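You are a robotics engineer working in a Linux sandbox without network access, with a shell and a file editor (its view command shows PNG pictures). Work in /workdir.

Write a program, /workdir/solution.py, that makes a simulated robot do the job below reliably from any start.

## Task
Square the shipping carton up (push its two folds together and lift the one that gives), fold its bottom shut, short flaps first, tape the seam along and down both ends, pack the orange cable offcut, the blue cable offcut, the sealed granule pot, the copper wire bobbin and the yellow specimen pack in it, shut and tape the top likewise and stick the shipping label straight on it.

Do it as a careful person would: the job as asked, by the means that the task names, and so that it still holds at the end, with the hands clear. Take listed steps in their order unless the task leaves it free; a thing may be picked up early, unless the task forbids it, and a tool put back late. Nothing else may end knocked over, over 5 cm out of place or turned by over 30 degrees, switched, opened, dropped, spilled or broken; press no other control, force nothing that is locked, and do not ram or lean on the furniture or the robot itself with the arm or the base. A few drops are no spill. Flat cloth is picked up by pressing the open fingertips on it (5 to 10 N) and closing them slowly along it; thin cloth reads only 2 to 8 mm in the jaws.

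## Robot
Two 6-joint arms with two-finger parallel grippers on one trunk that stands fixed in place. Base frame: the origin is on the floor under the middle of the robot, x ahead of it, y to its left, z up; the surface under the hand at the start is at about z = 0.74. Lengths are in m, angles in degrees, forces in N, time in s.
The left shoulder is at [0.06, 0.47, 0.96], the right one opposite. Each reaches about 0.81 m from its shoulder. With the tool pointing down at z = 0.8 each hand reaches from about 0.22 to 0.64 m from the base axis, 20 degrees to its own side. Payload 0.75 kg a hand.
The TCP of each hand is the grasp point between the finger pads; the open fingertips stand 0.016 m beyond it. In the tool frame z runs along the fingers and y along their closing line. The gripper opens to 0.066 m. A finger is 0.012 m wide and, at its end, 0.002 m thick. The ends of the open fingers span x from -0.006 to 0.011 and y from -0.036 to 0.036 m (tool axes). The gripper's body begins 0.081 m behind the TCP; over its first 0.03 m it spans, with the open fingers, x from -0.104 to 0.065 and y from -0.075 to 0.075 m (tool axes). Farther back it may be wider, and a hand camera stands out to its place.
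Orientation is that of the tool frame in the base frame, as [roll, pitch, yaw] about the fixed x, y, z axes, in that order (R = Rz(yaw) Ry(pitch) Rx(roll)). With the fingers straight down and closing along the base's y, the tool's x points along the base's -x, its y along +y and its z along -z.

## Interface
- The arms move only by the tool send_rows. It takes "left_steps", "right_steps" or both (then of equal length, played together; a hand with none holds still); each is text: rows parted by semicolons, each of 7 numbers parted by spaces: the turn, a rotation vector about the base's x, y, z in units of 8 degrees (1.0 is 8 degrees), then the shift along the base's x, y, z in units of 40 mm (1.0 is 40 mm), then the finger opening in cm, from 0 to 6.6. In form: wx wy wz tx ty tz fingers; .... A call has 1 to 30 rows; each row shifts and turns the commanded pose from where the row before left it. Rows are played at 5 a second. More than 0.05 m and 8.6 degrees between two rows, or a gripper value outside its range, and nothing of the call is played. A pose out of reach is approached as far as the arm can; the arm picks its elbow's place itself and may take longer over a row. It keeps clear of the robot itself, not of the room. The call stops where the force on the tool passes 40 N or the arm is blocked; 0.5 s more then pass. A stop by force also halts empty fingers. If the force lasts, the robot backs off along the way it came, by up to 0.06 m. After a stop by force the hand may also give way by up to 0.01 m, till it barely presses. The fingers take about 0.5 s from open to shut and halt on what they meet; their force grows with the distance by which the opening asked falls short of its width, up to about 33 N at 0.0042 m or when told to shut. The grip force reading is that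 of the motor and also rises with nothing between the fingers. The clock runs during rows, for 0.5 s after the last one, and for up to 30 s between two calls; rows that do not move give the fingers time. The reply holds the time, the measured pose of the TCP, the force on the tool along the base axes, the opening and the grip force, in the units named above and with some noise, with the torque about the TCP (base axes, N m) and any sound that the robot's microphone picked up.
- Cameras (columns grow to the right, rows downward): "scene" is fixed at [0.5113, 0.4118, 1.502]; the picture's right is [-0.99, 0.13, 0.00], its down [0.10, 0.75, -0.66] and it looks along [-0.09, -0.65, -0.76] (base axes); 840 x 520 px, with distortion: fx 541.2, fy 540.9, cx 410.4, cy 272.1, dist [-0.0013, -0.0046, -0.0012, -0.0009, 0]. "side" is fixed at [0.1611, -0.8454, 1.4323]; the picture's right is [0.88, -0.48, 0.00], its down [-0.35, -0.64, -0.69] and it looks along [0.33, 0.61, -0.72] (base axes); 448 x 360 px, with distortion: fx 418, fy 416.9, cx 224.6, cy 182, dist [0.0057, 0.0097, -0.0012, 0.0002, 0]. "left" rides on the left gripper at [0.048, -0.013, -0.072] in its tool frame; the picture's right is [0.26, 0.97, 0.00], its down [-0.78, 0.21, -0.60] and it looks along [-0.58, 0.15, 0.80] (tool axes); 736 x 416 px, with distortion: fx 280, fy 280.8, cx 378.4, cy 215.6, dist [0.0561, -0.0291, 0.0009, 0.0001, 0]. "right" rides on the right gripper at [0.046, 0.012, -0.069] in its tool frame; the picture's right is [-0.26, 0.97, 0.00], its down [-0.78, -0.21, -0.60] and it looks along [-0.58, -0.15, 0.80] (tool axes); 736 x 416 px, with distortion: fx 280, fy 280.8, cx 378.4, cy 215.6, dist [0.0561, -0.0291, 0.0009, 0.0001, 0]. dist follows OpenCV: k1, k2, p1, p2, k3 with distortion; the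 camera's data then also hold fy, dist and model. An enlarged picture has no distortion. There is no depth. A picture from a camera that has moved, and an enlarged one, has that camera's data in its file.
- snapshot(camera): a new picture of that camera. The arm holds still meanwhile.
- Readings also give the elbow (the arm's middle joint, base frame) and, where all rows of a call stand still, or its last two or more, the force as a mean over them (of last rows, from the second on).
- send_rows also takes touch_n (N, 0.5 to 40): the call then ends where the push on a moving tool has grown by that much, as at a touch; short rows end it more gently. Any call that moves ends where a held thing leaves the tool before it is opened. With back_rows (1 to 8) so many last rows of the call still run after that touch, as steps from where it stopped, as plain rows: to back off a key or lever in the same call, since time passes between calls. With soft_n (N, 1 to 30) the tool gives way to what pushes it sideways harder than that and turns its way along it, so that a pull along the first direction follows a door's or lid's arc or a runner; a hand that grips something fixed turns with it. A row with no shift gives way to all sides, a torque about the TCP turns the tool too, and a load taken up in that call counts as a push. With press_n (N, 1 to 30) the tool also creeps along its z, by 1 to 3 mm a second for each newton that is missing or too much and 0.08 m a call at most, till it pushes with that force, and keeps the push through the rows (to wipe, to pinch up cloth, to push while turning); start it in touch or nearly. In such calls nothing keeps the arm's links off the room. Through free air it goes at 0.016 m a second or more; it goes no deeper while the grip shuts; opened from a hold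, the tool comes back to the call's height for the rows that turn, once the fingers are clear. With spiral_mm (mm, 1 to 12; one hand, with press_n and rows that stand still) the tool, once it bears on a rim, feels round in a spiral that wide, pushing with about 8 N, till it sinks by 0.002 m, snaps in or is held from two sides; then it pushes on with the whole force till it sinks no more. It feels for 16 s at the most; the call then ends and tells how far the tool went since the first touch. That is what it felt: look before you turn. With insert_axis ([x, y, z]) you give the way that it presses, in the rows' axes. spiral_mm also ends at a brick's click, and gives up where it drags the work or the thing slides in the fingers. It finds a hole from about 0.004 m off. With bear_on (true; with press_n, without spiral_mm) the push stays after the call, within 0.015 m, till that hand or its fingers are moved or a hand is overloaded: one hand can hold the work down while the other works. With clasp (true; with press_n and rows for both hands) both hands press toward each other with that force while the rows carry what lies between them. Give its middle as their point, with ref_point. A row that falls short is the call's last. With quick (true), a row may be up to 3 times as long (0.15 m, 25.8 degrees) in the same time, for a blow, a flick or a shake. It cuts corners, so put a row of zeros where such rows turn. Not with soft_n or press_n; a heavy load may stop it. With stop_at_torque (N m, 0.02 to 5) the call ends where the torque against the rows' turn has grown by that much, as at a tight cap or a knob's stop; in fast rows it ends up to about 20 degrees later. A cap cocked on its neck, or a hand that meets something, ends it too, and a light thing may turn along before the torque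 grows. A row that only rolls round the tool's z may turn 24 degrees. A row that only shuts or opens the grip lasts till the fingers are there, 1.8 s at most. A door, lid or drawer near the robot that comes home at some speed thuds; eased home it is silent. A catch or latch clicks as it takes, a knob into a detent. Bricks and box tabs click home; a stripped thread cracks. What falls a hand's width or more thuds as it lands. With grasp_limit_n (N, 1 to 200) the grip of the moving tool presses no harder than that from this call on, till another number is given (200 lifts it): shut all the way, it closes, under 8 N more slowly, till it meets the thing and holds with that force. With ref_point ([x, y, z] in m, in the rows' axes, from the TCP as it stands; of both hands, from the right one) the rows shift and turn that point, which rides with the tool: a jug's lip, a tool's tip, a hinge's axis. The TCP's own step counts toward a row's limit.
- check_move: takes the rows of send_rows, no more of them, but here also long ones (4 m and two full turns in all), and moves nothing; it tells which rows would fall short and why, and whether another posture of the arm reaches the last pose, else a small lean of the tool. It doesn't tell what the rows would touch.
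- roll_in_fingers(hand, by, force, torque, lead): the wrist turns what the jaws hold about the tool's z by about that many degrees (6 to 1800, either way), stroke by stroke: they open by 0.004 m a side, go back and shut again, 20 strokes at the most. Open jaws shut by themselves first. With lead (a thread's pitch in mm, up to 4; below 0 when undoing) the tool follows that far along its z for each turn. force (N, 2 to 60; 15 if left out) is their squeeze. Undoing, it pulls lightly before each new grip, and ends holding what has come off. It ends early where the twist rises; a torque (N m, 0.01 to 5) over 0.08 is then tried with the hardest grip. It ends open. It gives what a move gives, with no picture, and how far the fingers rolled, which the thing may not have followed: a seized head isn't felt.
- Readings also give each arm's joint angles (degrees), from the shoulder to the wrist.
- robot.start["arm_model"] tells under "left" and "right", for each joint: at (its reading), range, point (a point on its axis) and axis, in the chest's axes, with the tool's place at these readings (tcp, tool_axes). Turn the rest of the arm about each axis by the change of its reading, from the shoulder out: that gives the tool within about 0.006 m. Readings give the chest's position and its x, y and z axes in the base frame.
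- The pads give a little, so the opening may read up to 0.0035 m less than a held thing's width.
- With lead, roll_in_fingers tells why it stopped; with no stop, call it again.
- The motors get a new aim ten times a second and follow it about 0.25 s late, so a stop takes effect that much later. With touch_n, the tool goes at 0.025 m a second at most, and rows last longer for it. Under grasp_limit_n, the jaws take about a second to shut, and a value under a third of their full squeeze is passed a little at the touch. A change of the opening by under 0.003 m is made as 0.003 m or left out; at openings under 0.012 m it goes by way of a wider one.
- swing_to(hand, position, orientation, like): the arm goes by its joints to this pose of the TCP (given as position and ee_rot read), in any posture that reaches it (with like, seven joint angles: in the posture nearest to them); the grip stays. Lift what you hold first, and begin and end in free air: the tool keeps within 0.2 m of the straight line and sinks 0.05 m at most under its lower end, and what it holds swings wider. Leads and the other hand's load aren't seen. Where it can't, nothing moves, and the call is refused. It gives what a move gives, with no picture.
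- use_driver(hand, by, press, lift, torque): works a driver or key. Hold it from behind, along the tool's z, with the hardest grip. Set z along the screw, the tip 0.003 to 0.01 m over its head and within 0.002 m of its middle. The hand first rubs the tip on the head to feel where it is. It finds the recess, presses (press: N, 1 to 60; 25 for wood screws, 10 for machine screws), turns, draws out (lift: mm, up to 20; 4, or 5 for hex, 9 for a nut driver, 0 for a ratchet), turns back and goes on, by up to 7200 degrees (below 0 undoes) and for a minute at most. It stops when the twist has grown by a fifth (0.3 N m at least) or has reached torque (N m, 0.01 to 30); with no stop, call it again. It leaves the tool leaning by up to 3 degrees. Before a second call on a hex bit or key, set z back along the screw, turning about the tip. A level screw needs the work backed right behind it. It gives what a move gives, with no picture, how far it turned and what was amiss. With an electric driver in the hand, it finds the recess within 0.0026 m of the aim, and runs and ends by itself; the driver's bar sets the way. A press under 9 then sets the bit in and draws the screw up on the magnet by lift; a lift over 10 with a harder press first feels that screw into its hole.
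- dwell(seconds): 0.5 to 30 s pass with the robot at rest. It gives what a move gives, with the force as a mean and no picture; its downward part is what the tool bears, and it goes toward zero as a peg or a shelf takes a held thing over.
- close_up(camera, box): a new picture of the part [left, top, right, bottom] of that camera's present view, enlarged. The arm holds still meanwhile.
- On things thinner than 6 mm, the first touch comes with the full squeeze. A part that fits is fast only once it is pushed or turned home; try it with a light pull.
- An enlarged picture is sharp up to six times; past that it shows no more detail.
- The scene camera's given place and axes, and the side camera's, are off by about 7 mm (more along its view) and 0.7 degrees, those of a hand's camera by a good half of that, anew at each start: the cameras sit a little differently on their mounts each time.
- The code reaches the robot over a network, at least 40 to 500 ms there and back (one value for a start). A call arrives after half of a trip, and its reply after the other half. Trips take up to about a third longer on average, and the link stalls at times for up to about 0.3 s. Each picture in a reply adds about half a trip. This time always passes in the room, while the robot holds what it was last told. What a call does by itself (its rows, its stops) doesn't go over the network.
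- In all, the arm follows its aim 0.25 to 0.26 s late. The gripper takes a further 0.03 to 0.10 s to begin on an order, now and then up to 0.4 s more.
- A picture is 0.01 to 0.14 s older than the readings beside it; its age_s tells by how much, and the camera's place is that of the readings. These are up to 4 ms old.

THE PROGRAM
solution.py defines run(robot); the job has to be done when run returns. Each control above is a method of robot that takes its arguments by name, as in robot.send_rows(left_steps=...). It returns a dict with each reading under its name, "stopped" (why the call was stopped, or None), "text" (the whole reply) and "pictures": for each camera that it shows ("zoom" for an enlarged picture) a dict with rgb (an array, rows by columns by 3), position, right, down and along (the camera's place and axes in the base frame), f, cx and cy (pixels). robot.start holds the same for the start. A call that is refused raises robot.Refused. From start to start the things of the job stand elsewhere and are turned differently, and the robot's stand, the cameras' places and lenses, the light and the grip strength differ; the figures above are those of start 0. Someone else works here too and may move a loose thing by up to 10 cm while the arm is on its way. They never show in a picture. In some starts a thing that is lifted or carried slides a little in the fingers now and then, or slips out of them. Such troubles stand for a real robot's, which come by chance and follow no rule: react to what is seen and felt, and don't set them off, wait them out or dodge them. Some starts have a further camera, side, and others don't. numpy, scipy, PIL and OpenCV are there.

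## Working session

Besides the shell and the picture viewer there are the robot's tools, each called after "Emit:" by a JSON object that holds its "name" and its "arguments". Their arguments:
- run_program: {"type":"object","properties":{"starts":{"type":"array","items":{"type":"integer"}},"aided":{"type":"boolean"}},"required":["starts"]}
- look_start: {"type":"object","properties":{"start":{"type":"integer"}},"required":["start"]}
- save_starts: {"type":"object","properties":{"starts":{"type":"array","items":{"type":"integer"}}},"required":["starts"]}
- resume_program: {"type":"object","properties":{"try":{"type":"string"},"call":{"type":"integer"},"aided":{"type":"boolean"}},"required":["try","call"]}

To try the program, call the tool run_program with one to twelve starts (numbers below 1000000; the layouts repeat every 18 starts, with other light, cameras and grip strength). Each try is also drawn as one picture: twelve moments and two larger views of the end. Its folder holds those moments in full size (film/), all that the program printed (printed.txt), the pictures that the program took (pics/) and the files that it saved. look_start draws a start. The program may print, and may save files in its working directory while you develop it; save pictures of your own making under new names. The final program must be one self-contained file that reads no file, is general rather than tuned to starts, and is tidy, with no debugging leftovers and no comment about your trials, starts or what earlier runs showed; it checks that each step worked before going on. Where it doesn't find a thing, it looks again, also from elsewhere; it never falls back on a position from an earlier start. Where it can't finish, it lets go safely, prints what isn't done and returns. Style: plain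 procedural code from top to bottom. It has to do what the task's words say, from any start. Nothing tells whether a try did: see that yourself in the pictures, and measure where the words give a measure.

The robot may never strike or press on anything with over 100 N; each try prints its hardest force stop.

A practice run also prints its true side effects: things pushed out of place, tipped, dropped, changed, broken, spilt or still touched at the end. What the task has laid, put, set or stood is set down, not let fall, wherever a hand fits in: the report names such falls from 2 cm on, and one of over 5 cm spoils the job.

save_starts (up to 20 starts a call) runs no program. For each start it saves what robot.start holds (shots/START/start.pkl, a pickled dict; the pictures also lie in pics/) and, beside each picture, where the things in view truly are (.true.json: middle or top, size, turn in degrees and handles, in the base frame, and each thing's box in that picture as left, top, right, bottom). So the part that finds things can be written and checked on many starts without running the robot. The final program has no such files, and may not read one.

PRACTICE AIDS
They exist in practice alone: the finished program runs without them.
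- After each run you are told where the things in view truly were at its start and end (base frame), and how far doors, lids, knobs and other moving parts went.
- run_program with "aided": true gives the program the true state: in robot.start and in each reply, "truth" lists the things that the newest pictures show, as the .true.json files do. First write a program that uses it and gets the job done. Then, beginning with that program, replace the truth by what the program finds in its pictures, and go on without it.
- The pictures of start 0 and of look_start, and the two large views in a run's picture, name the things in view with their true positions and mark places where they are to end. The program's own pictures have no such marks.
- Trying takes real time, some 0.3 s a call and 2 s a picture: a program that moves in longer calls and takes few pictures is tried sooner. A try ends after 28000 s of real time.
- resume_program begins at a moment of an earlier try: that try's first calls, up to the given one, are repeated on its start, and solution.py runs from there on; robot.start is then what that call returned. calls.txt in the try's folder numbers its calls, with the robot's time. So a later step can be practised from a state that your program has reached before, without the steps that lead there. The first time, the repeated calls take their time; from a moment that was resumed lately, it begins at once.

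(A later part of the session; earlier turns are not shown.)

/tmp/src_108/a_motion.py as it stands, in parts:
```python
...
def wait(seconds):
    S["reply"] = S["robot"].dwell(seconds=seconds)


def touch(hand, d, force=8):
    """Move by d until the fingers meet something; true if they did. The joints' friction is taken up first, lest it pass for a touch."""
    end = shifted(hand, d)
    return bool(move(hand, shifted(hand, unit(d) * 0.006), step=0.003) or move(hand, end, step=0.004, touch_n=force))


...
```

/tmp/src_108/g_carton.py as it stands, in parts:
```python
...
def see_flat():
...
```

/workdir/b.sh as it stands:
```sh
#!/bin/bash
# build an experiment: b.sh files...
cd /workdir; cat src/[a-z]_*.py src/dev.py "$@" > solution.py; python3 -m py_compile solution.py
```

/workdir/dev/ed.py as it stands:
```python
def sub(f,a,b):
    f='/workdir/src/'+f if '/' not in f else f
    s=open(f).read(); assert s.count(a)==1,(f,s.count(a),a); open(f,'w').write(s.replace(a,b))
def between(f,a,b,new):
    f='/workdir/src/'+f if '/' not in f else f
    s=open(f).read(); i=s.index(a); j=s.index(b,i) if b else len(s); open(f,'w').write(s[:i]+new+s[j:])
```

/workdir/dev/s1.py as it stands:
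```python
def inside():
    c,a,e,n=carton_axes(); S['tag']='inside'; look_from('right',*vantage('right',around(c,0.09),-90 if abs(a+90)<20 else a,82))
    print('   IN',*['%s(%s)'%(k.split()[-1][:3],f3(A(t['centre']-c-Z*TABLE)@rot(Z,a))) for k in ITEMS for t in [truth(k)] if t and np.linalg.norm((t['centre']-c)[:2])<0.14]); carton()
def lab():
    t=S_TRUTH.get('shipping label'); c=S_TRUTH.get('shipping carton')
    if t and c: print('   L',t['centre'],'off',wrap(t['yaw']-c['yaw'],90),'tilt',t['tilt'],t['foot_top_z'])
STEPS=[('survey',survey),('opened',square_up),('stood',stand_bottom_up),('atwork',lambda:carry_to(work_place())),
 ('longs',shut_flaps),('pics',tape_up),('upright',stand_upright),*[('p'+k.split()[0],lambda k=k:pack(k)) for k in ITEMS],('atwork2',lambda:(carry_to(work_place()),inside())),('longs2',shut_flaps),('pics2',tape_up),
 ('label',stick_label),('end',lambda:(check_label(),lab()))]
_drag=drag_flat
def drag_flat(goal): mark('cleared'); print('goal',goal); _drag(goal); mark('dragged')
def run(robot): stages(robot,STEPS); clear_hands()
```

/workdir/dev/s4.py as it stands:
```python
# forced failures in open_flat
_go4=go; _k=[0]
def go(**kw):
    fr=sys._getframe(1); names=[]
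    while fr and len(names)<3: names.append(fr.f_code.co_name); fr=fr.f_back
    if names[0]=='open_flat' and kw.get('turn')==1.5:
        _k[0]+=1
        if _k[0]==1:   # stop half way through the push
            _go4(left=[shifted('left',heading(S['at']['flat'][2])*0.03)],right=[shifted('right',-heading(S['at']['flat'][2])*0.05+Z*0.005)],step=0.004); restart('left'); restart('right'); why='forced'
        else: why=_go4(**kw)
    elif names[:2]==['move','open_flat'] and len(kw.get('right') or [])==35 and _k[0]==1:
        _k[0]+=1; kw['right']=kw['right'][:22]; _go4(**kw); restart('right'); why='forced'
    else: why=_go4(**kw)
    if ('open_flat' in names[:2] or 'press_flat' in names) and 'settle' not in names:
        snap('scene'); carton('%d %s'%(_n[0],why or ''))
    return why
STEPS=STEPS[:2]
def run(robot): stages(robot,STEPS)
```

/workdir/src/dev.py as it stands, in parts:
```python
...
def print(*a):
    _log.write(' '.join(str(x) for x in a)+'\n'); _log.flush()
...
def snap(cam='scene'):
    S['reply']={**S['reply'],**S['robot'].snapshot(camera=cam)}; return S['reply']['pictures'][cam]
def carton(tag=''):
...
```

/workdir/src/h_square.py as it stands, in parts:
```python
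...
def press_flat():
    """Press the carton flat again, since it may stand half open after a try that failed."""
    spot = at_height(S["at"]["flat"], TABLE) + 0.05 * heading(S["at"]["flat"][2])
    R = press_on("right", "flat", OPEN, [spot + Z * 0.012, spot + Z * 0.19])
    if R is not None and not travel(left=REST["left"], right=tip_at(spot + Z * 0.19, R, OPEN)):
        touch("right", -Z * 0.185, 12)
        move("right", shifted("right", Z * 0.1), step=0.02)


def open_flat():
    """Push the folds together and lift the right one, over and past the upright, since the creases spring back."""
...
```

Emit:
{"name": "run_program", "arguments": {"starts": [121,131,100], "aided": true}}

```text
start 121: the program ran to its end; ended at 606 s after 308 calls; force stops 0; side effects: ship carton back bottom is still touched; picture: runs/110_start121/film.png
truly, at the start (base frame, m): shipping carton middle [0.252, -0.233, 0.742], turned -84.0 degrees; orange cable offcut middle [0.283, -0.049, 0.754], turned 163.0 degrees; shipping carton inside top [0.208, -0.237, 0.828], turned -84.0 degrees; blue cable offcut middle [0.274, 0.023, 0.752], turned -3.0 degrees; sealed granule pot middle [0.345, 0.084, 0.76], turned -93.0 degrees; copper wire bobbin middle [0.372, 0.156, 0.758], turned 124.0 degrees; yellow specimen pack middle [0.521, 0.168, 0.754], turned 126.0 degrees; shipping label middle [0.481, 0.005, 0.815], turned -105.0 degrees; leaflet middle [0.601, -0.331, 0.873], turned -88.0 degrees; shipping carton back top flap middle [0.362, -0.393, 0.752], turned to 0.0 degrees (shut 90.0, open 0.0); shipping carton right top flap middle [0.362, -0.428, 0.745], turned to -0.0 degrees (shut 90.0, open 0.0); shipping carton back wall middle [0.269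, -0.402, 0.752], turned to 178.0 degrees (shut 90.0, open 0.0); shipping carton right wall middle [0.272, -0.437, 0.745], turned to 2.0 degrees (shut 90.0, open 0.0); shipping carton front top flap middle [0.346, -0.224, 0.742], turned to 0.0 degrees (shut 90.0, open 0.0); shipping carton left top flap middle [0.338, -0.189, 0.749], turned to 0.0 degrees (shut 90.0, open 0.0); shipping carton back bottom flap middle [0.175, -0.411, 0.752], turned to 0.0 degrees (shut 90.0, open 0.0)
truly, at the end (base frame, m): shipping carton middle [0.318, -0.164, 0.742], turned -92.0 degrees; orange cable offcut middle [0.392, 0.224, 0.754], turned 163.0 degrees; shipping carton inside top [0.273, -0.162, 0.828], turned -92.0 degrees; blue cable offcut middle [0.375, 0.312, 0.752], turned -3.0 degrees; sealed granule pot middle [0.345, 0.084, 0.76], turned -93.0 degrees; copper wire bobbin middle [0.372, 0.156, 0.758], turned 124.0 degrees; yellow specimen pack middle [0.521, 0.168, 0.754], turned 126.0 degrees; shipping label middle [0.481, 0.006, 0.815], turned -105.0 degrees; shipping carton back wall middle [0.312, -0.332, 0.77], turned to 171.6 degrees (shut 90.0, open 0.0); shipping carton right wall middle [0.311, -0.368, 0.754], turned to 8.4 degrees (shut 90.0, open 0.0); shipping carton back top flap middle [0.406, -0.335, 0.771], turned to -0.8 degrees (shut 90.0, open 0.0); shipping carton right top flap middle [0.401, -0.371, 0.755], turned to 1.0 degrees (shut 90.0, open 0.0); shipping carton back bottom flap middle [0.219, -0.329, 0.771], turned to -0.6 degrees (shut 90.0, open 0.0); shipping carton front top flap middle [0.411, -0.167, 0.743], turned to 1.1 degrees (shut 90.0, open 0.0); shipping carton left wall middle [0.319, -0.128, 0.758], turned to 8.4 degrees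 (shut 90.0, open 0.0); shipping carton front bottom flap middle [0.224, -0.161, 0.742], turned to 0.1 degrees (shut 90.0, open 0.0)
truly, parts that move: shipping carton back top flap turns from 90 (shut) to 0 (open) degrees: 0 at the start, -1.2 to 0 on the way, -0.8 at the end; shipping carton right top flap turns from 90 (shut) to 0 (open) degrees: -0 at the start, -0 to 1.9 on the way, 1 at the end; shipping carton back wall turns from 90 (shut) to 0 (open) degrees: 178 at the start, 45 to 178 on the way, 171.6 at the end; shipping carton right wall turns from 90 (shut) to 0 (open) degrees: 2 at the start, 2 to 135 on the way, 8.4 at the end; shipping carton front top flap turns from 90 (shut) to 0 (open) degrees: 0 at the start, 0 to 3.2 on the way, 1.1 at the end; shipping carton left top flap turns from 90 (shut) to 0 (open) degrees: 0 at the start, -0.9 to 10.4 on the way, 1.2 at the end; shipping carton back bottom flap turns from 90 (shut) to 0 (open) degrees: 0 at the start, -11.3 to 0.1 on the way, -0.6 at the end; shipping carton left wall turns from 90 (shut) to 0 (open) degrees: 2 at the start, 2 to 135 on the way, 8.4 at the end

start 131: the program ran to its end; ended at 631 s after 321 calls; force stops 0; side effects: none; picture: runs/110_start131/film.png
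truly, at the start (base frame, m): shipping carton middle [0.432, -0.089, 0.742], turned -94.0 degrees; orange cable offcut middle [0.364, 0.096, 0.754], turned -3.0 degrees; shipping carton inside top [0.388, -0.086, 0.828], turned -94.0 degrees; blue cable offcut middle [0.255, 0.135, 0.752], turned -87.0 degrees; sealed granule pot middle [0.334, 0.379, 0.76], turned -25.0 degrees; copper wire bobbin middle [0.379, 0.257, 0.758], turned -136.0 degrees; yellow specimen pack middle [0.446, 0.182, 0.754], turned 84.0 degrees; shipping label middle [0.559, 0.157, 0.815], turned -98.0 degrees; shipping carton front bottom flap middle [0.339, -0.082, 0.742], turned to 0.0 degrees (shut 90.0, open 0.0); shipping carton left bottom flap middle [0.345, -0.048, 0.749], turned to 0.0 degrees (shut 90.0, open 0.0); shipping carton left wall middle [0.435, -0.054, 0.749], turned to 2.0 degrees (shut 90.0, open 0.0); shipping carton back bottom flap middle [0.326, -0.252, 0.752], turned to 0.0 degrees (shut 90.0, open 0.0); shipping carton back wall middle [0.42, -0.259, 0.752], turned to 178.0 degrees (shut 90.0, open 0.0); shipping carton left top flap middle [0.525, -0.061, 0.749], turned to 0.0 degrees (shut 90.0, open 0.0); shipping carton front top flap middle [0.526, -0.097, 0.742], turned to 0.0 degrees (shut 90.0, open 0.0); shipping carton back top flap middle [0.513, -0.266, 0.752], turned to 0.0 degrees (shut 90.0, open 0.0)
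truly, at the end (base frame, m): shipping carton middle [0.397, -0.028, 0.742], turned -100.0 degrees; orange cable offcut middle [0.294, 0.27, 0.754], turned -63.0 degrees; shipping carton inside top [0.353, -0.02, 0.828], turned -100.0 degrees; blue cable offcut middle [0.429, 0.349, 0.752], turned -57.0 degrees; sealed granule pot middle [0.334, 0.379, 0.76], turned -25.0 degrees; copper wire bobbin middle [0.379, 0.257, 0.758], turned -136.0 degrees; yellow specimen pack middle [0.446, 0.182, 0.754], turned 84.0 degrees; shipping label middle [0.559, 0.157, 0.815], turned -98.0 degrees; shipping carton back wall middle [0.367, -0.194, 0.77], turned to 171.8 degrees (shut 90.0, open 0.0); shipping carton right bottom flap middle [0.272, -0.213, 0.754], turned to 0.0 degrees (shut 90.0, open 0.0); shipping carton back bottom flap middle [0.275, -0.177, 0.77], turned to 0.3 degrees (shut 90.0, open 0.0); shipping carton back top flap middle [0.459, -0.211, 0.77], turned to 0.1 degrees (shut 90.0, open 0.0); shipping carton front bottom flap middle [0.305, -0.011, 0.742], turned to 0.1 degrees (shut 90.0, open 0.0); shipping carton front top flap middle [0.49, -0.045, 0.742], turned to 0.4 degrees (shut 90.0, open 0.0); shipping carton left wall middle [0.404, 0.007, 0.758], turned to 8.2 degrees (shut 90.0, open 0.0); red tape gun middle [0.503, -0.487, 0.769], turned -5.0 degrees
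truly, parts that move: shipping carton front bottom flap turns from 90 (shut) to 0 (open) degrees: 0 at the start, 0 to 0.5 on the way, 0.1 at the end; shipping carton left bottom flap turns from 90 (shut) to 0 (open) degrees: 0 at the start, 0 to 0.3 on the way, 0.2 at the end; shipping carton left wall turns from 90 (shut) to 0 (open) degrees: 2 at the start, 2 to 135 on the way, 8.2 at the end; shipping carton back bottom flap turns from 90 (shut) to 0 (open) degrees: 0 at the start, 0 to 0.5 on the way, 0.3 at the end; shipping carton back wall turns from 90 (shut) to 0 (open) degrees: 178 at the start, 45 to 178 on the way, 171.8 at the end; shipping carton left top flap turns from 90 (shut) to 0 (open) degrees: 0 at the start, 0 to 0 on the way, -0 at the end; shipping carton front top flap turns from 90 (shut) to 0 (open) degrees: 0 at the start, 0 to 1 on the way, 0.4 at the end; shipping carton back top flap turns from 90 (shut) to 0 (open) degrees: 0 at the start, 0 to 0.1 on the way, 0.1 at the end

start 100: the program ran to its end; ended at 595 s after 279 calls; force stops 0; side effects: none; picture: runs/110_start100/film.png
truly, at the start (base frame, m): shipping carton middle [0.279, -0.11, 0.742], turned -70.0 degrees; orange cable offcut middle [0.301, 0.115, 0.754], turned -6.0 degrees; shipping carton inside top [0.237, -0.125, 0.828], turned -70.0 degrees; blue cable offcut middle [0.282, 0.196, 0.752], turned -2.0 degrees; sealed granule pot middle [0.409, 0.287, 0.76], turned -14.0 degrees; copper wire bobbin middle [0.368, 0.366, 0.758], turned 136.0 degrees; yellow specimen pack middle [0.59, 0.231, 0.754], turned 167.0 degrees; shipping label middle [0.436, 0.139, 0.815], turned -85.0 degrees; shipping carton left top flap middle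 [0.351, -0.046, 0.749], turned to 0.0 degrees (shut 90.0, open 0.0); shipping carton front top flap middle [0.367, -0.078, 0.742], turned to 0.0 degrees (shut 90.0, open 0.0); shipping carton left wall middle [0.267, -0.077, 0.749], turned to 2.0 degrees (shut 90.0, open 0.0); shipping carton left bottom flap middle [0.183, -0.108, 0.749], turned to 0.0 degrees (shut 90.0, open 0.0); shipping carton back top flap middle [0.426, -0.237, 0.752], turned to 0.0 degrees (shut 90.0, open 0.0); shipping carton front bottom flap middle [0.191, -0.142, 0.742], turned to 0.0 degrees (shut 90.0, open 0.0); label feeder middle [0.462, 0.142, 0.777], turned -85.0 degrees; shipping carton back wall middle [0.337, -0.269, 0.752], turned to 178.0 degrees (shut 90.0, open 0.0)
truly, at the end (base frame, m): shipping carton middle [0.342, -0.09, 0.742], turned -89.0 degrees; orange cable offcut middle [0.301, 0.115, 0.754], turned -6.0 degrees; shipping carton inside top [0.297, -0.09, 0.828], turned -89.0 degrees; blue cable offcut middle [0.282, 0.196, 0.752], turned -2.0 degrees; sealed granule pot middle [0.409, 0.287, 0.76], turned -14.0 degrees; copper wire bobbin middle [0.368, 0.366, 0.758], turned 136.0 degrees; yellow specimen pack middle [0.59, 0.231, 0.754], turned 167.0 degrees; shipping label middle [0.436, 0.139, 0.815], turned -85.0 degrees; shipping carton right wall middle [0.345, -0.294, 0.754], turned to 8.3 degrees (shut 90.0, open 0.0); shipping carton back wall middle [0.344, -0.258, 0.77], turned to 171.7 degrees (shut 90.0, open 0.0); shipping carton right top flap middle [0.435, -0.293, 0.754], turned to 0.0 degrees (shut 90.0, open 0.0); shipping carton back top flap middle [0.438, -0.256, 0.77], turned to 0.1 degrees (shut 90.0, open 0.0); shipping carton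 right bottom flap middle [0.255, -0.295, 0.754], turned to 0.0 degrees (shut 90.0, open 0.0); shipping carton back bottom flap middle [0.251, -0.259, 0.77], turned to 0.1 degrees (shut 90.0, open 0.0); shipping carton front top flap middle [0.436, -0.088, 0.742], turned to 0.3 degrees (shut 90.0, open 0.0); shipping carton front bottom flap middle [0.248, -0.091, 0.742], turned to 0.3 degrees (shut 90.0, open 0.0)
truly, parts that move: shipping carton left top flap turns from 90 (shut) to 0 (open) degrees: 0 at the start, 0 to 0 on the way, 0 at the end; shipping carton front top flap turns from 90 (shut) to 0 (open) degrees: 0 at the start, 0 to 0.4 on the way, 0.3 at the end; shipping carton left wall turns from 90 (shut) to 0 (open) degrees: 2 at the start, 2 to 135 on the way, 40.2 at the end; shipping carton left bottom flap turns from 90 (shut) to 0 (open) degrees: 0 at the start, -0.1 to 0 on the way, -0 at the end; shipping carton back top flap turns from 90 (shut) to 0 (open) degrees: 0 at the start, 0 to 0.1 on the way, 0.1 at the end; shipping carton front bottom flap turns from 90 (shut) to 0 (open) degrees: 0 at the start, 0 to 0.8 on the way, 0.3 at the end; shipping carton back wall turns from 90 (shut) to 0 (open) degrees: 178 at the start, 45 to 178 on the way, 171.7 at the end; shipping carton right bottom flap turns from 90 (shut) to 0 (open) degrees: -0 at the start, -0 to -0 on the way, 0 at the end
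```

```bash
cd /workdir && for s in 121 131 100; do echo == $s; sed -n '/MARK dragged/,$p' runs/110_start$s/log.txt | cut -c1-110 | head -64; done
```

```text
== 121
MARK dragged call 74 t= 135.1
   T 76  C(324 -217 742) yaw-86 W=2
   T 79  C(324 -217 742) yaw-86 W=2
   T 81  C(324 -209 742) yaw-87 W=2
   T 84  C(325 -211 743) yaw-86 W=74
   T 86  C(322 -210 743) yaw-86 W=78
   T 88 forced C(329 -319 787) yaw-87 W=135
   T 90  C(324 -277 742) yaw-87 W=72
   T 92  C(324 -277 742) yaw-87 W=69
   T 97  C(316 -184 742) yaw-86 W=11
MARK cleared call 102 t= 186.5
goal [  0.33  -0.3  -87.  ]
  FLAT 335 -257 -85.0 true 322 -269 -86.0
  FLAT 322 -314 -89.5 true 318 -311 -89.0
  FLAT 328 -298 -87.4 true 326 -297 -88.0
MARK dragged call 119 t= 212.8
   T 121  C(323 -212 742) yaw-88 W=6
   T 124  C(323 -212 742) yaw-88 W=6
   T 126  C(323 -209 742) yaw-88 W=6
   T 128 forced C(324 -211 742) yaw-88 W=50
   T 130  C(323 -212 742) yaw-88 W=27
   T 132  C(323 -212 742) yaw-88 W=27
    touched right 327 -347 754 F -1 0 6
   T 137  C(323 -210 742) yaw-88 W=6
MARK cleared call 142 t= 256.5
goal [  0.33  -0.3  -87.  ]
  FLAT 328 -298 -87.9 true 326 -295 -88.0
MARK dragged call 145 t= 259.2
   T 147  C(323 -210 742) yaw-88 W=6
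   T 151  C(323 -210 742) yaw-88 W=6
   T 153  C(326 -208 742) yaw-88 W=5
   T 156  C(325 -212 742) yaw-89 W=76
   T 158  C(324 -212 746) yaw-88 W=80
   T 160  C(327 -308 756) yaw-89 W=114
   T 162  C(327 -315 757) yaw-90 W=118
   T 164  C(323 -242 742) yaw-89 W=95
   T 166  C(319 -180 742) yaw-90 W=109 lt=10
   T 169  C(317 -175 742) yaw-92 W=44
   T 171  C(317 -175 742) yaw-92 W=43
  NOT SEEN 180 lying
   T 182  C(317 -175 742) yaw-92 W=43
    touched right 327 -351 753 F 1 0 6
   T 187  C(317 -164 742) yaw-92 W=9
MARK cleared call 192 t= 366.0
goal [  0.33  -0.3  -87.  ]
  FLAT 327 -250 -91.3 true 314 -249 -92.0
  FLAT 322 -303 -89.3 true 318 -299 -88.0
MARK dragged call 201 t= 379.9
   T 203  C(315 -214 742) yaw-88 W=6
   T 208  C(315 -214 742) yaw-88 W=6
   T 210  C(316 -213 742) yaw-88 W=6
   T 213  C(317 -216 742) yaw-88 W=74
   T 215  C(313 -215 746) yaw-87 W=78
   T 217  C(321 -296 752) yaw-88 W=109
   T 219  C(321 -299 750) yaw-88 W=111
   T 221  C(318 -252 742) yaw-88 W=96
   T 223  C(316 -175 742) yaw-91 W=103 lt=7
   T 226  C(315 -167 742) yaw-92 W=42
   T 228  C(315 -167 742) yaw-92 W=42
  NOT SEEN 237 lying
   T 239  C(315 -167 742) yaw-92 W=39
    touched right 318 -357 752 F 1 -1 7
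   T 244  C(317 -165 742) yaw-91 W=8
MARK cleared call 249 t= 487.1
== 131
MARK dragged call 85 t= 157.4
   T 87  C(377 -134 742) yaw-99 W=2
   T 90  C(377 -134 742) yaw-99 W=2
   T 92  C(378 -129 742) yaw-99 W=2
   T 95  C(380 -130 743) yaw-99 W=73
   T 97  C(376 -131 744) yaw-99 W=79
   T 99 forced C(362 -233 784) yaw-99 W=135
   T 101  C(361 -192 742) yaw-100 W=90
   T 103  C(364 -187 742) yaw-99 W=70
    touched right 351 -265 903 F -4 -3 -4
   T 107  C(365 -179 742) yaw-99 W=66
MARK cleared call 112 t= 199.9
goal [  0.36  -0.22 -99.  ]
  FLAT 351 -260 -98.4 true 352 -263 -99.0
  FLAT 419 -128 -96.1 true 420 -125 -96.0
  FLAT 363 -217 -96.3 true 364 -210 -97.0
  FLAT 358 -190 -97.7 true 359 -184 -98.0
  FLAT 361 -221 -98.7 true 363 -216 -99.0
MARK dragged call 143 t= 245.1
   T 145  C(376 -132 742) yaw-99 W=6
   T 148  C(376 -132 742) yaw-99 W=6
   T 150  C(377 -130 742) yaw-99 W=5
   T 152 forced C(378 -130 742) yaw-99 W=49
   T 154  C(378 -131 742) yaw-100 W=26
   T 156  C(378 -131 742) yaw-100 W=26
    touched right 352 -269 753 F 0 0 3
   T 161  C(378 -129 742) yaw-99 W=5
MARK cleared call 166 t= 287.8
goal [  0.36  -0.22 -99.  ]
  FLAT 362 -219 -99.1 true 365 -213 -99.0
MARK dragged call 169 t= 291.2
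   T 171  C(378 -129 742) yaw-99 W=5
   T 174  C(378 -129 742) yaw-99 W=5
   T 176  C(380 -125 742) yaw-100 W=5
   T 179  C(381 -128 743) yaw-100 W=74
   T 181  C(375 -128 746) yaw-99 W=80
   T 183  C(367 -206 751) yaw-101 W=109
   T 185  C(367 -208 748) yaw-101 W=111
   T 187  C(369 -177 742) yaw-100 W=101
   T 189  C(397 -10 742) yaw-100 W=76
   T 192  C(398 -8 742) yaw-100 W=37
   T 194  C(398 -8 742) yaw-100 W=37
  NOT SEEN 203 lying
   T 205  C(398 -8 742) yaw-100 W=37
    touched right 351 -269 749 F 0 0 3
   T 210  C(401 0 742) yaw-100 W=8
MARK cleared call 215 t= 397.7
goal [  0.36  -0.22 -99.  ]
  FLAT 386 -86 -99.5 true 386 -84 -100.0
  FLAT 363 -222 -98.8 true 365 -216 -99.0
MARK dragged call 224 t= 413.4
   T 226  C(378 -132 742) yaw-99 W=6
   T 229  C(378 -132 742) yaw-99 W=6
   T 231  C(379 -130 742) yaw-99 W=6
   T 234  C(380 -133 742) yaw-100 W=75
   T 236  C(375 -133 746) yaw-99 W=80
   T 238  C(366 -218 755) yaw-101 W=113
   T 240  C(366 -216 752) yaw-101 W=113
   T 242  C(371 -173 742) yaw-100 W=98
   T 244  C(393 -47 742) yaw-100 W=88
   T 247  C(394 -43 742) yaw-100 W=39
   T 249  C(394 -43 742) yaw-100 W=39
  NOT SEEN 258 lying
   T 260  C(394 -43 742) yaw-100 W=39
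== 100
MARK dragged call 59 t= 143.4
   T 61  C(336 -198 742) yaw-86 W=2
   T 64  C(336 -198 742) yaw-86 W=2
   T 66  C(337 -193 742) yaw-86 W=2
   T 69  C(339 -195 743) yaw-85 W=74
   T 71  C(336 -195 743) yaw-85 W=79
   T 73 forced C(346 -302 791) yaw-86 W=135
   T 75  C(339 -253 742) yaw-88 W=71
   T 77  C(339 -253 742) yaw-88 W=70
   T 82  C(334 -167 742) yaw-88 W=12
MARK cleared call 87 t= 194.4
goal [  0.34  -0.28 -87.  ]
  FLAT 336 -259 -87.1 true 337 -252 -88.0
  FLAT 340 -276 -86.4 true 344 -274 -87.0
MARK dragged call 96 t= 206.3
   T 98  C(340 -189 742) yaw-87 W=8
   T 103  C(340 -189 742) yaw-87 W=8
   T 105  C(340 -187 742) yaw-87 W=8
   T 107 forced C(340 -189 742) yaw-87 W=51
   T 109  C(340 -189 742) yaw-88 W=30
   T 111  C(340 -189 742) yaw-88 W=30
    touched right 342 -326 754 F -1 0 6
   T 116  C(340 -187 742) yaw-88 W=7
MARK cleared call 121 t= 250.2
goal [  0.34  -0.28 -87.  ]
  FLAT 340 -278 -87.5 true 343 -272 -88.0
MARK dragged call 124 t= 253.5
   T 126  C(340 -187 742) yaw-88 W=7
   T 129  C(340 -187 742) yaw-88 W=7
   T 131  C(340 -189 742) yaw-88 W=8
   T 134  C(339 -193 742) yaw-88 W=75
   T 136  C(338 -191 746) yaw-87 W=78
   T 138  C(345 -281 756) yaw-90 W=112
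   T 140  C(344 -285 756) yaw-90 W=115
   T 142  C(341 -198 742) yaw-89 W=86
   T 144  C(338 -82 742) yaw-88 W=79
   T 147  C(338 -80 742) yaw-88 W=41
   T 149  C(338 -80 742) yaw-88 W=41
  NOT SEEN 158 lying
   T 160  C(338 -80 742) yaw-88 W=41
    touched right 344 -331 750 F 2 1 6
   T 165  C(340 -68 742) yaw-89 W=9
MARK cleared call 170 t= 358.4
goal [  0.34  -0.28 -87.  ]
  FLAT 339 -149 -88.3 true 341 -153 -89.0
  FLAT 344 -285 -88.1 true 349 -282 -88.0
MARK dragged call 179 t= 374.3
   T 181  C(346 -197 742) yaw-88 W=6
   T 185  C(346 -197 742) yaw-88 W=6
   T 187  C(346 -195 742) yaw-88 W=6
   T 190  C(346 -198 742) yaw-89 W=75
   T 192  C(345 -196 746) yaw-88 W=78
   T 194  C(349 -280 753) yaw-91 W=110
   T 196  C(348 -283 753) yaw-91 W=112
   T 198  C(348 -229 742) yaw-90 W=94
   T 200  C(346 -99 742) yaw-89 W=83
   T 203  C(346 -96 742) yaw-89 W=38
   T 205  C(346 -96 742) yaw-89 W=38
  NOT SEEN 214 lying
   T 216  C(346 -96 742) yaw-89 W=38
    touched right 345 -337 750 F 1 -1 4
   T 221  C(349 -89 742) yaw-90 W=8
MARK cleared call 228 t= 483.2
goal [  0.34  -0.28 -87.  ]
```

```bash
cd /workdir && grep "open_flat" runs/110_start121/trace.txt | sed -n '14,34p' | cut -c1-200; grep "open_flat" runs/110_start100/trace.txt | sed -n '14,30p' | cut -c1-200; ls runs/110_start121/pics | sed -n '30,70p' | tr '\n' ' '
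```

```text
129 t229 open_flat:1328<square_up:1868 l(313 9 840) e(-2 1 2) F(3 -6 -4) g0.0 r(338 -498 887) e(-2 2 2) F(0 1 -6) g13.4
146 t262 travel:777<open_flat:1305<square_up:1868 l(313 -67 754) e(-8 13 -11) F(-4 7 3) g0.0 r(336 -518 769) e(-1 2 0) F(-6 4 4) g13.2
148 t263 settle:263<open_flat:1306<square_up:1868 l(323 -81 764) e(3 -1 -2) F(-5 8 3) g0.0
149 t264 settle:263<open_flat:1306<square_up:1868 l(318 -81 764) e(-2 -2 -1) F(6 -8 -7) g0.0
150 t265 open_flat:1307<square_up:1868 l(320 -77 743) e(0 2 5) F(-1 1 5) g0.0 r(336 -517 745) e(-1 3 3) F(-9 0 14) g12.5
152 t268 open_flat:1309<square_up:1868 l(323 -89 743) e(3 4 6) F(-8 23 12) g0.0 r(336 -503 744) e(1 -9 1) F(6 -18 -4) g10.8
155 t276 open_flat:1325<square_up:1868 r(329 -383 893) e(-2 0 -2) F(6 -3 -2) g13.0
157 t278 open_flat:1326<square_up:1868 l(320 -89 749) e(-1 4 -2) F(7 -11 -6) g0.0 r(331 -374 898) e(0 1 -2) F(0 -1 -6) g32.4
159 t282 open_flat:1327<square_up:1868 l(328 -141 747) e(5 4 -4) F(-5 14 5) g0.0 r(330 -378 904) e(-1 -7 -2) F(0 -7 -6) g31.2
161 t283 open_flat:1331<square_up:1868 r(329 -376 899) e(-2 -5 -1) F(2 -8 4) g31.0
163 t286 open_flat:1332<square_up:1868 l(320 12 888) e(4 -2 6) F(4 -7 -5) g0.0
165 t290 open_flat:1333<square_up:1868 r(326 -284 857) e(-1 -2 1) F(-6 -7 5) g31.9
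168 t321 open_flat:1335<square_up:1868 r(329 -388 908) e(-2 0 -2) F(8 2 -1) g32.4
170 t323 open_flat:1336<square_up:1868 r(331 -419 949) e(-1 0 -1) F(1 1 -6) g32.4
172 t328 travel:777<sees_carton:1140<open_flat:1338 l(348 -43 1028) e(5 -7 4) F(-9 15 -6) g66.0 r(314 -451 1061) e(2 0 0) F(1 1 -5) g66.0
175 t331 travel:777<sees_carton:1140<open_flat:1338 l(223 -2 1059) e(0 0 6) F(3 -12 4) g66.0 r(367 -357 979) e(-3 -3 -2) F(-7 -4 -2) g66.0
178 t336 travel:777<sees_carton:1140<open_flat:1338 l(386 -10 977) e(-1 2 -5) F(-7 8 -1) g66.0 r(208 -462 1019) e(1 3 4) F(7 0 3) g66.0
202 t382 travel:777<open_flat:1305<square_up:1868 l(313 -74 756) e(-6 10 -9) F(-5 8 4) g0.0 r(323 -519 774) e(-2 6 5) F(-4 4 4) g13.2
204 t384 settle:263<open_flat:1306<square_up:1868 l(320 -83 763) e(1 1 -3) F(-5 9 3) g0.0 r(323 -526 769) e(-1 -1 -1) F(-5 5 3) g13.2
205 t384 settle:263<open_flat:1306<square_up:1868 l(316 -86 766) e(-2 -2 0) F(-2 4 -1) g0.0
206 t385 settle:263<open_flat:1306<square_up:1868 l(320 -83 766) e(2 1 0) F(6 -10 -6) g0.0
104 t216 open_flat:1309<square_up:1868 l(327 -69 740) e(1 2 2) F(-8 16 10) g0.0 r(353 -479 745) e(1 -8 2) F(6 -13 -1) g12.4
106 t221 open_flat:1325<square_up:1868 r(349 -424 856) e(0 -1 -2) F(6 -2 -4) g13.3
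108 t224 open_flat:1328<square_up:1868 l(325 27 842) e(4 -2 4) F(6 -7 -4) g0.0 r(351 -471 889) e(-1 2 3) F(-1 1 -7) g13.3
125 t256 travel:777<open_flat:1305<square_up:1868 l(325 -46 755) e(-6 13 -10) F(-3 7 4) g0.0 r(348 -499 773) e(-2 1 3) F(-6 4 4) g12.7
127 t257 settle:263<open_flat:1306<square_up:1868 l(331 -61 764) e(0 -2 -2) F(-5 9 3) g0.0 r(348 -499 769) e(-2 1 0) F(-7 3 3) g12.7
128 t259 open_flat:1307<square_up:1868 l(333 -59 740) e(2 1 1) F(1 -2 3) g0.0 r(350 -499 745) e(0 0 3) F(-7 3 11) g12.2
130 t261 open_flat:1309<square_up:1868 l(334 -71 740) e(2 1 2) F(-8 14 7) g0.0 r(350 -481 745) e(1 -8 1) F(4 -14 1) g12.2
133 t269 open_flat:1325<square_up:1868 r(344 -364 891) e(0 -2 -4) F(1 -1 -5) g12.7
135 t271 open_flat:1326<square_up:1868 l(330 -70 742) e(-1 2 -4) F(7 -9 -6) g0.0 r(346 -355 898) e(2 -1 -3) F(1 -1 -7) g31.3
137 t275 open_flat:1327<square_up:1868 l(339 -122 742) e(5 3 -6) F(-4 12 3) g0.0 r(346 -358 904) e(2 -7 -2) F(0 -6 -5) g30.7
139 t277 open_flat:1331<square_up:1868 r(345 -357 899) e(2 -7 -1) F(1 -5 5) g30.7
141 t279 open_flat:1332<square_up:1868 l(331 31 882) e(4 -3 4) F(6 -6 -3) g0.0
143 t284 open_flat:1333<square_up:1868 r(340 -266 854) e(1 -4 -1) F(-6 -6 2) g31.5
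146 t314 open_flat:1335<square_up:1868 r(345 -372 907) e(1 -4 -3) F(9 2 -1) g31.5
148 t317 open_flat:1336<square_up:1868 r(347 -400 946) e(2 -2 -3) F(0 1 -7) g31.5
150 t322 travel:777<sees_carton:1140<open_flat:1338 l(269 97 1159) e(8 -9 8) F(0 0 -4) g66.0 r(326 -436 1060) e(5 -4 -2) F(1 1 -6) g65.5
153 t325 travel:777<sees_carton:1140<open_flat:1338 l(226 -86 965) e(-4 3 -10) F(-2 14 -4) g66.0 r(387 -362 1033) e(-1 2 0) F(-7 -3 -4) g65.5
030_left.png 034_left.json 034_left.png 040_left.json 040_left.png 042_left.json 042_left.png 044_left.json 044_left.png 061_left.json 061_left.png 078_left.json 078_left.png 081_left.json 081_left.png 084_right.json 084_right.png 092_right.json 092_right.png 095_scene.json 095_scene.png 098_scene.json 098_scene.png 100_scene.json 100_scene.png 104_scene.json 104_scene.png 106_scene.json 106_scene.png 108_scene.json 108_scene.png 110_scene.json 110_scene.png 112_scene.json 112_scene.png 118_scene.json 118_scene.png 120_left.json 120_left.png 122_left.json 122_left.png 
```

```bash
cd /workdir && cat > dev/s5.py <<'EOF'
_k[0]=5
def square_up():
    print('OPEN',open_flat())
STEPS=[('dragged',lambda:None),('opened',square_up)]
EOF
./b.sh dev/s1.py dev/s4.py dev/s5.py; for s in 121 131 100; do grep -n "dwell" runs/110_start$s/calls.txt | head -4; done
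```

```text
29:29 65.2 s dwell
65:65 121.6 s dwell
74:74 135.1 s dwell
102:102 186.5 s dwell
29:29 65.8 s dwell
64:64 124.7 s dwell
85:85 157.4 s dwell
112:112 199.9 s dwell
29:29 66.4 s dwell
49:49 123.4 s dwell
59:59 143.4 s dwell
87:87 194.4 s dwell
```

Emit:
{"name": "resume_program", "arguments": {"try": "110_start121", "call": 74, "aided": true}}

```text
start 121: the program ran to its end; ended at 207 s after 29 calls; force stops 0; side effects: none; picture: runs/111_start121/film.png
truly, at the start (base frame, m): shipping carton middle [0.252, -0.233, 0.742], turned -84.0 degrees; orange cable offcut middle [0.283, -0.049, 0.754], turned 163.0 degrees; shipping carton inside top [0.208, -0.237, 0.828], turned -84.0 degrees; blue cable offcut middle [0.274, 0.023, 0.752], turned -3.0 degrees; sealed granule pot middle [0.345, 0.084, 0.76], turned -93.0 degrees; copper wire bobbin middle [0.372, 0.156, 0.758], turned 124.0 degrees; yellow specimen pack middle [0.521, 0.168, 0.754], turned 126.0 degrees; shipping label middle [0.481, 0.005, 0.815], turned -105.0 degrees; leaflet middle [0.601, -0.331, 0.873], turned -88.0 degrees; shipping carton back top flap middle [0.362, -0.393, 0.752], turned to 0.0 degrees (shut 90.0, open 0.0); shipping carton right top flap middle [0.362, -0.428, 0.745], turned to -0.0 degrees (shut 90.0, open 0.0); shipping carton back wall middle [0.269, -0.402, 0.752], turned to 178.0 degrees (shut 90.0, open 0.0); shipping carton right wall middle [0.272, -0.437, 0.745], turned to 2.0 degrees (shut 90.0, open 0.0); shipping carton front top flap middle [0.346, -0.224, 0.742], turned to 0.0 degrees (shut 90.0, open 0.0); shipping carton left top flap middle [0.338, -0.189, 0.749], turned to 0.0 degrees (shut 90.0, open 0.0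); shipping carton back bottom flap middle [0.175, -0.411, 0.752], turned to 0.0 degrees (shut 90.0, open 0.0)
truly, at the end (base frame, m): shipping carton middle [0.327, -0.27, 0.742], turned -86.0 degrees; orange cable offcut middle [0.392, 0.224, 0.754], turned 163.0 degrees; shipping carton inside top [0.282, -0.273, 0.828], turned -86.0 degrees; blue cable offcut middle [0.375, 0.312, 0.752], turned -3.0 degrees; sealed granule pot middle [0.345, 0.084, 0.76], turned -93.0 degrees; copper wire bobbin middle [0.372, 0.156, 0.758], turned 124.0 degrees; yellow specimen pack middle [0.521, 0.168, 0.754], turned 126.0 degrees; shipping label middle [0.481, 0.005, 0.815], turned -105.0 degrees; shipping carton left wall middle [0.319, -0.142, 0.828], turned to 94.2 degrees (shut 90.0, open 0.0); shipping carton left bottom flap middle [0.229, -0.148, 0.828], turned to -0.0 degrees (shut 90.0, open 0.0); shipping carton back wall middle [0.326, -0.257, 0.915], turned to 85.8 degrees (shut 90.0, open 0.0); shipping carton right wall middle [0.334, -0.385, 0.829], turned to 94.2 degrees (shut 90.0, open 0.0); shipping carton back bottom flap middle [0.232, -0.263, 0.915], turned to 0.0 degrees (shut 90.0, open 0.0); shipping carton left top flap middle [0.408, -0.136, 0.828], turned to -0.0 degrees (shut 90.0, open 0.0); shipping carton right bottom flap middle [0.244, -0.391, 0.828], turned to 0.0 degrees (shut 90.0, open 0.0); shipping carton back top flap middle [0.42, -0.251, 0.915], turned to 0.0 degrees (shut 90.0, open 0.0)
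truly, parts that move: shipping carton back top flap turns from 90 (shut) to 0 (open) degrees: 0 at the start, 0 to 0 on the way, 0 at the end; shipping carton right top flap turns from 90 (shut) to 0 (open) degrees: -0 at the start, -0 to -0 on the way, 0 at the end; shipping carton back wall turns from 90 (shut) to 0 (open) degrees: 178 at the start, 45 to 178 on the way, 85.8 at the end; shipping carton right wall turns from 90 (shut) to 0 (open) degrees: 2 at the start, 2 to 135 on the way, 94.2 at the end; shipping carton front top flap turns from 90 (shut) to 0 (open) degrees: 0 at the start, 0 to 0.1 on the way, 0.1 at the end; shipping carton left top flap turns from 90 (shut) to 0 (open) degrees: 0 at the start, 0 to 0 on the way, -0 at the end; shipping carton back bottom flap turns from 90 (shut) to 0 (open) degrees: 0 at the start, 0 to 0 on the way, 0 at the end; shipping carton left wall turns from 90 (shut) to 0 (open) degrees: 2 at the start, 2 to 135 on the way, 94.2 at the end
```

Emit:
{"name": "resume_program", "arguments": {"try": "110_start100", "call": 59, "aided": true}}

```text
start 100: the program ran to its end; ended at 216 s after 29 calls; force stops 0; side effects: none; picture: runs/112_start100/film.png
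truly, at the start (base frame, m): shipping carton middle [0.279, -0.11, 0.742], turned -70.0 degrees; orange cable offcut middle [0.301, 0.115, 0.754], turned -6.0 degrees; shipping carton inside top [0.237, -0.125, 0.828], turned -70.0 degrees; blue cable offcut middle [0.282, 0.196, 0.752], turned -2.0 degrees; sealed granule pot middle [0.409, 0.287, 0.76], turned -14.0 degrees; copper wire bobbin middle [0.368, 0.366, 0.758], turned 136.0 degrees; yellow specimen pack middle [0.59, 0.231, 0.754], turned 167.0 degrees; shipping label middle [0.436, 0.139, 0.815], turned -85.0 degrees; shipping carton left top flap middle [0.351, -0.046, 0.749], turned to 0.0 degrees (shut 90.0, open 0.0); shipping carton front top flap middle [0.367, -0.078, 0.742], turned to 0.0 degrees (shut 90.0, open 0.0); shipping carton left wall middle [0.267, -0.077, 0.749], turned to 2.0 degrees (shut 90.0, open 0.0); shipping carton left bottom flap middle [0.183, -0.108, 0.749], turned to 0.0 degrees (shut 90.0, open 0.0); shipping carton back top flap middle [0.426, -0.237, 0.752], turned to 0.0 degrees (shut 90.0, open 0.0); shipping carton front bottom flap middle [0.191, -0.142, 0.742], turned to 0.0 degrees (shut 90.0, open 0.0); label feeder middle [0.462, 0.142, 0.777], turned -85.0 degrees; shipping carton back wall middle [0.337, -0.269, 0.752], turned to 178.0 degrees (shut 90.0, open 0.0)
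truly, at the end (base frame, m): shipping carton middle [0.342, -0.249, 0.742], turned -86.0 degrees; orange cable offcut middle [0.301, 0.115, 0.754], turned -6.0 degrees; shipping carton inside top [0.298, -0.252, 0.828], turned -86.0 degrees; blue cable offcut middle [0.282, 0.196, 0.752], turned -2.0 degrees; sealed granule pot middle [0.409, 0.287, 0.76], turned -14.0 degrees; copper wire bobbin middle [0.368, 0.366, 0.758], turned 136.0 degrees; yellow specimen pack middle [0.59, 0.231, 0.754], turned 167.0 degrees; shipping label middle [0.436, 0.139, 0.815], turned -85.0 degrees; shipping carton right wall middle [0.351, -0.364, 0.829], turned to 94.1 degrees (shut 90.0, open 0.0); shipping carton back wall middle [0.341, -0.237, 0.915], turned to 85.9 degrees (shut 90.0, open 0.0); shipping carton right top flap middle [0.441, -0.358, 0.828], turned to 0.0 degrees (shut 90.0, open 0.0); shipping carton back top flap middle [0.435, -0.23, 0.915], turned to 0.1 degrees (shut 90.0, open 0.0); shipping carton right bottom flap middle [0.261, -0.371, 0.828], turned to 0.0 degrees (shut 90.0, open 0.0); shipping carton back bottom flap middle [0.248, -0.244, 0.915], turned to 0.0 degrees (shut 90.0, open 0.0); shipping carton front top flap middle [0.436, -0.242, 0.742], turned to 0.1 degrees (shut 90.0, open 0.0); red tape gun middle [0.425, -0.623, 0.769], turned 12.0 degrees
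truly, parts that move: shipping carton left top flap turns from 90 (shut) to 0 (open) degrees: 0 at the start, 0 to 0 on the way, -0 at the end; shipping carton front top flap turns from 90 (shut) to 0 (open) degrees: 0 at the start, 0 to 0.1 on the way, 0.1 at the end; shipping carton left wall turns from 90 (shut) to 0 (open) degrees: 2 at the start, 2 to 135 on the way, 94.1 at the end; shipping carton left bottom flap turns from 90 (shut) to 0 (open) degrees: 0 at the start, 0 to 0 on the way, -0 at the end; shipping carton back top flap turns from 90 (shut) to 0 (open) degrees: 0 at the start, 0 to 0.1 on the way, 0.1 at the end; shipping carton front bottom flap turns from 90 (shut) to 0 (open) degrees: 0 at the start, 0 to 0.1 on the way, 0.1 at the end; shipping carton back wall turns from 90 (shut) to 0 (open) degrees: 178 at the start, 45 to 178 on the way, 85.9 at the end; shipping carton right bottom flap turns from 90 (shut) to 0 (open) degrees: -0 at the start, -0 to -0 on the way, 0 at the end
```

```bash
cd /workdir && for d in runs/111_* runs/112_*; do echo == $d; cat $d/log.txt | cut -c1-110; grep open_flat $d/trace.txt | cut -c1-160| sed -n '3,12p'; done
```

```text
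== runs/111_start121
resumed 110_start121 0.0004 dragged
   T 2  C(324 -217 742) yaw-86 W=2
   T 5  C(324 -217 742) yaw-86 W=2
   T 7  C(324 -209 742) yaw-87 W=2
   T 10  C(326 -212 743) yaw-86 W=74
   T 12  C(323 -212 743) yaw-86 W=79
   T 14  C(329 -278 746) yaw-87 W=104
   T 16  C(328 -283 746) yaw-87 W=107
   T 18  C(327 -283 742) yaw-87 W=106
   T 20  C(326 -269 742) yaw-86 W=135
   T 23  C(327 -270 742) yaw-86 W=96
   T 25  C(327 -270 742) yaw-86 W=94
  BOX 28 lying 331 -264 -86 4 0 0 0 0 168/293
   T  C(327 -270 742) yaw-86 W=94
OPEN True
MARK opened call 29 t= 207.2
4 t142 open_flat:1307<square_up:2075 l(319 -83 743) e(2 -1 5) F(-3 5 5) g0.0 r(346 -522 744) e(2 0 2) F(-8 3 16) g11.5
6 t144 open_flat:1309<square_up:2075 l(320 -91 743) e(3 4 6) F(-10 26 15) g0.0 r(346 -507 744) e(3 -12 1) F(3 -18 4) g11.8
9 t153 open_flat:1325<square_up:2075 r(342 -389 902) e(3 -2 7) F(3 -8 16) g13.9
11 t155 open_flat:1326<square_up:2075 l(318 -91 744) e(0 3 -7) F(5 -7 -8) g0.0 r(340 -382 902) e(2 -2 2) F(-2 -2 -3) g32.2
13 t159 open_flat:1327<square_up:2075 l(324 -143 745) e(3 4 -6) F(-5 12 4) g0.0 r(337 -380 907) e(2 -7 1) F(-3 -5 -3) g31.7
15 t160 open_flat:1331<square_up:2075 r(336 -377 905) e(1 -5 1) F(2 -3 9) g31.9
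17 t163 open_flat:1332<square_up:2075 l(313 13 884) e(2 1 3) F(5 -8 -4) g0.0
19 t167 open_flat:1333<square_up:2075 r(331 -288 862) e(2 -4 4) F(-7 -6 9) g32.2
22 t198 open_flat:1335<square_up:2075 r(335 -392 910) e(-1 -2 -2) F(8 2 -2) g32.4
24 t200 open_flat:1336<square_up:2075 r(338 -423 950) e(0 -3 -3) F(1 1 -5) g32.4
== runs/112_start100
resumed 110_start100 0.0003 dragged
   T 2  C(336 -198 742) yaw-86 W=2
   T 5  C(336 -198 742) yaw-86 W=2
   T 7  C(336 -193 742) yaw-86 W=2
   T 10  C(338 -196 743) yaw-85 W=74
   T 12  C(335 -195 743) yaw-85 W=79
   T 14  C(342 -271 748) yaw-87 W=107
   T 16  C(344 -276 748) yaw-86 W=111
   T 18  C(341 -267 742) yaw-86 W=107
   T 20  C(341 -251 742) yaw-86 W=135
   T 23  C(342 -249 742) yaw-86 W=95
   T 25  C(342 -249 742) yaw-86 W=94
  BOX 28 lying 340 -244 -86 4 -1 0 0 0 215/273
   T  C(342 -249 742) yaw-86 W=94
OPEN True
MARK opened call 29 t= 216.2
4 t151 open_flat:1307<square_up:2075 l(320 -66 740) e(-1 0 1) F(1 -2 3) g0.0 r(354 -505 745) e(1 0 3) F(-7 4 8) g12.6
6 t153 open_flat:1309<square_up:2075 l(323 -76 740) e(1 3 2) F(-9 23 12) g0.0 r(354 -488 746) e(3 -10 2) F(6 -16 -2) g11.7
9 t161 open_flat:1325<square_up:2075 r(349 -372 902) e(4 -2 6) F(7 -7 11) g13.3
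11 t163 open_flat:1326<square_up:2075 l(322 -76 740) e(-1 3 -6) F(5 -8 -7) g0.0 r(347 -363 902) e(3 -2 1) F(-1 -2 -6) g32.1
13 t167 open_flat:1327<square_up:2075 l(329 -129 742) e(3 2 -6) F(-4 11 4) g0.0 r(345 -362 907) e(3 -6 1) F(0 -5 -5) g31.6
15 t169 open_flat:1331<square_up:2075 r(345 -360 903) e(3 -3 1) F(1 -3 6) g31.6
17 t171 open_flat:1332<square_up:2075 l(317 24 881) e(2 -5 4) F(5 -7 -3) g0.0
19 t176 open_flat:1333<square_up:2075 r(340 -270 862) e(4 -3 4) F(-7 -7 8) g32.1
22 t206 open_flat:1335<square_up:2075 r(345 -377 910) e(2 -3 -1) F(9 2 -2) g32.3
24 t209 open_flat:1336<square_up:2075 r(348 -406 952) e(3 -2 0) F(1 0 -6) g32.3
```

```bash
cd /workdir && python3 - <<'EOF'
exec(open('/workdir/dev/ed.py').read())
sub('h_square.py','''        touch("right", -Z * 0.185, 12)
''','''        touch("right", -Z * 0.185, 12)
        wait(25)
''')
EOF
cat > dev/s5.py <<'EOF'
_k[0]=5
_wait=wait
def square_up():
    press_flat(); snap('scene'); carton('after press'); _wait(5); snap('scene'); carton('after 5 s')
    see_flat()
    print('OPEN',open_flat())
STEPS=[('dragged',lambda:None),('opened',square_up)]
EOF
./b.sh dev/s1.py dev/s4.py dev/s5.py
```

```text
(no output)
```

Emit:
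{"name": "resume_program", "arguments": {"try": "110_start121", "call": 119, "aided": true}}

```text
start 121: the program ran to its end; ended at 343 s after 50 calls; force stops 0; side effects: none; picture: runs/113_start121/film.png
truly, at the start (base frame, m): shipping carton middle [0.252, -0.233, 0.742], turned -84.0 degrees; orange cable offcut middle [0.283, -0.049, 0.754], turned 163.0 degrees; shipping carton inside top [0.208, -0.237, 0.828], turned -84.0 degrees; blue cable offcut middle [0.274, 0.023, 0.752], turned -3.0 degrees; sealed granule pot middle [0.345, 0.084, 0.76], turned -93.0 degrees; copper wire bobbin middle [0.372, 0.156, 0.758], turned 124.0 degrees; yellow specimen pack middle [0.521, 0.168, 0.754], turned 126.0 degrees; shipping label middle [0.481, 0.005, 0.815], turned -105.0 degrees; leaflet middle [0.601, -0.331, 0.873], turned -88.0 degrees; shipping carton back top flap middle [0.362, -0.393, 0.752], turned to 0.0 degrees (shut 90.0, open 0.0); shipping carton right top flap middle [0.362, -0.428, 0.745], turned to -0.0 degrees (shut 90.0, open 0.0); shipping carton back wall middle [0.269, -0.402, 0.752], turned to 178.0 degrees (shut 90.0, open 0.0); shipping carton right wall middle [0.272, -0.437, 0.745], turned to 2.0 degrees (shut 90.0, open 0.0); shipping carton front top flap middle [0.346, -0.224, 0.742], turned to 0.0 degrees (shut 90.0, open 0.0); shipping carton left top flap middle [0.338, -0.189, 0.749], turned to 0.0 degrees (shut 90.0, open 0.0); shipping carton back bottom flap middle [0.175, -0.411, 0.752], turned to 0.0 degrees (shut 90.0, open 0.0)
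truly, at the end (base frame, m): shipping carton middle [0.315, -0.175, 0.742], turned -91.0 degrees; orange cable offcut middle [0.392, 0.224, 0.754], turned 163.0 degrees; shipping carton inside top [0.271, -0.174, 0.828], turned -91.0 degrees; blue cable offcut middle [0.375, 0.312, 0.752], turned -3.0 degrees; sealed granule pot middle [0.345, 0.084, 0.76], turned -93.0 degrees; copper wire bobbin middle [0.372, 0.156, 0.758], turned 124.0 degrees; yellow specimen pack middle [0.521, 0.168, 0.754], turned 126.0 degrees; shipping label middle [0.481, 0.006, 0.815], turned -105.0 degrees; shipping carton left top flap middle [0.406, -0.119, 0.802], turned to 1.4 degrees (shut 90.0, open 0.0); shipping carton left wall middle [0.316, -0.117, 0.802], turned to 42.4 degrees (shut 90.0, open 0.0); shipping carton back bottom flap middle [0.219, -0.299, 0.86], turned to 0.0 degrees (shut 90.0, open 0.0); label feeder middle [0.506, -0.001, 0.777], turned -105.0 degrees; shipping carton right bottom flap middle [0.222, -0.357, 0.799], turned to 0.0 degrees (shut 90.0, open 0.0); shipping carton back wall middle [0.313, -0.301, 0.86], turned to 137.6 degrees (shut 90.0, open 0.0); shipping carton left bottom flap middle [0.226, -0.115, 0.802], turned to -0.0 degrees (shut 90.0, open 0.0); shipping carton right wall middle [0.312, -0.359, 0.8], turned to 42.4 degrees (shut 90.0, open 0.0)
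truly, parts that move: shipping carton back top flap turns from 90 (shut) to 0 (open) degrees: 0 at the start, -1.2 to 0.1 on the way, -1.2 at the end; shipping carton right top flap turns from 90 (shut) to 0 (open) degrees: -0 at the start, -0 to 0.1 on the way, 0 at the end; shipping carton back wall turns from 90 (shut) to 0 (open) degrees: 178 at the start, 45 to 178 on the way, 137.6 at the end; shipping carton right wall turns from 90 (shut) to 0 (open) degrees: 2 at the start, 2 to 135 on the way, 42.4 at the end; shipping carton front top flap turns from 90 (shut) to 0 (open) degrees: 0 at the start, 0 to 1.1 on the way, 0.3 at the end; shipping carton left top flap turns from 90 (shut) to 0 (open) degrees: 0 at the start, 0 to 9.9 on the way, 1.4 at the end; shipping carton back bottom flap turns from 90 (shut) to 0 (open) degrees: 0 at the start, 0 to 0 on the way, 0 at the end; shipping carton right bottom flap turns from 90 (shut) to 0 (open) degrees: -0 at the start, -0 to -0 on the way, 0 at the end
```

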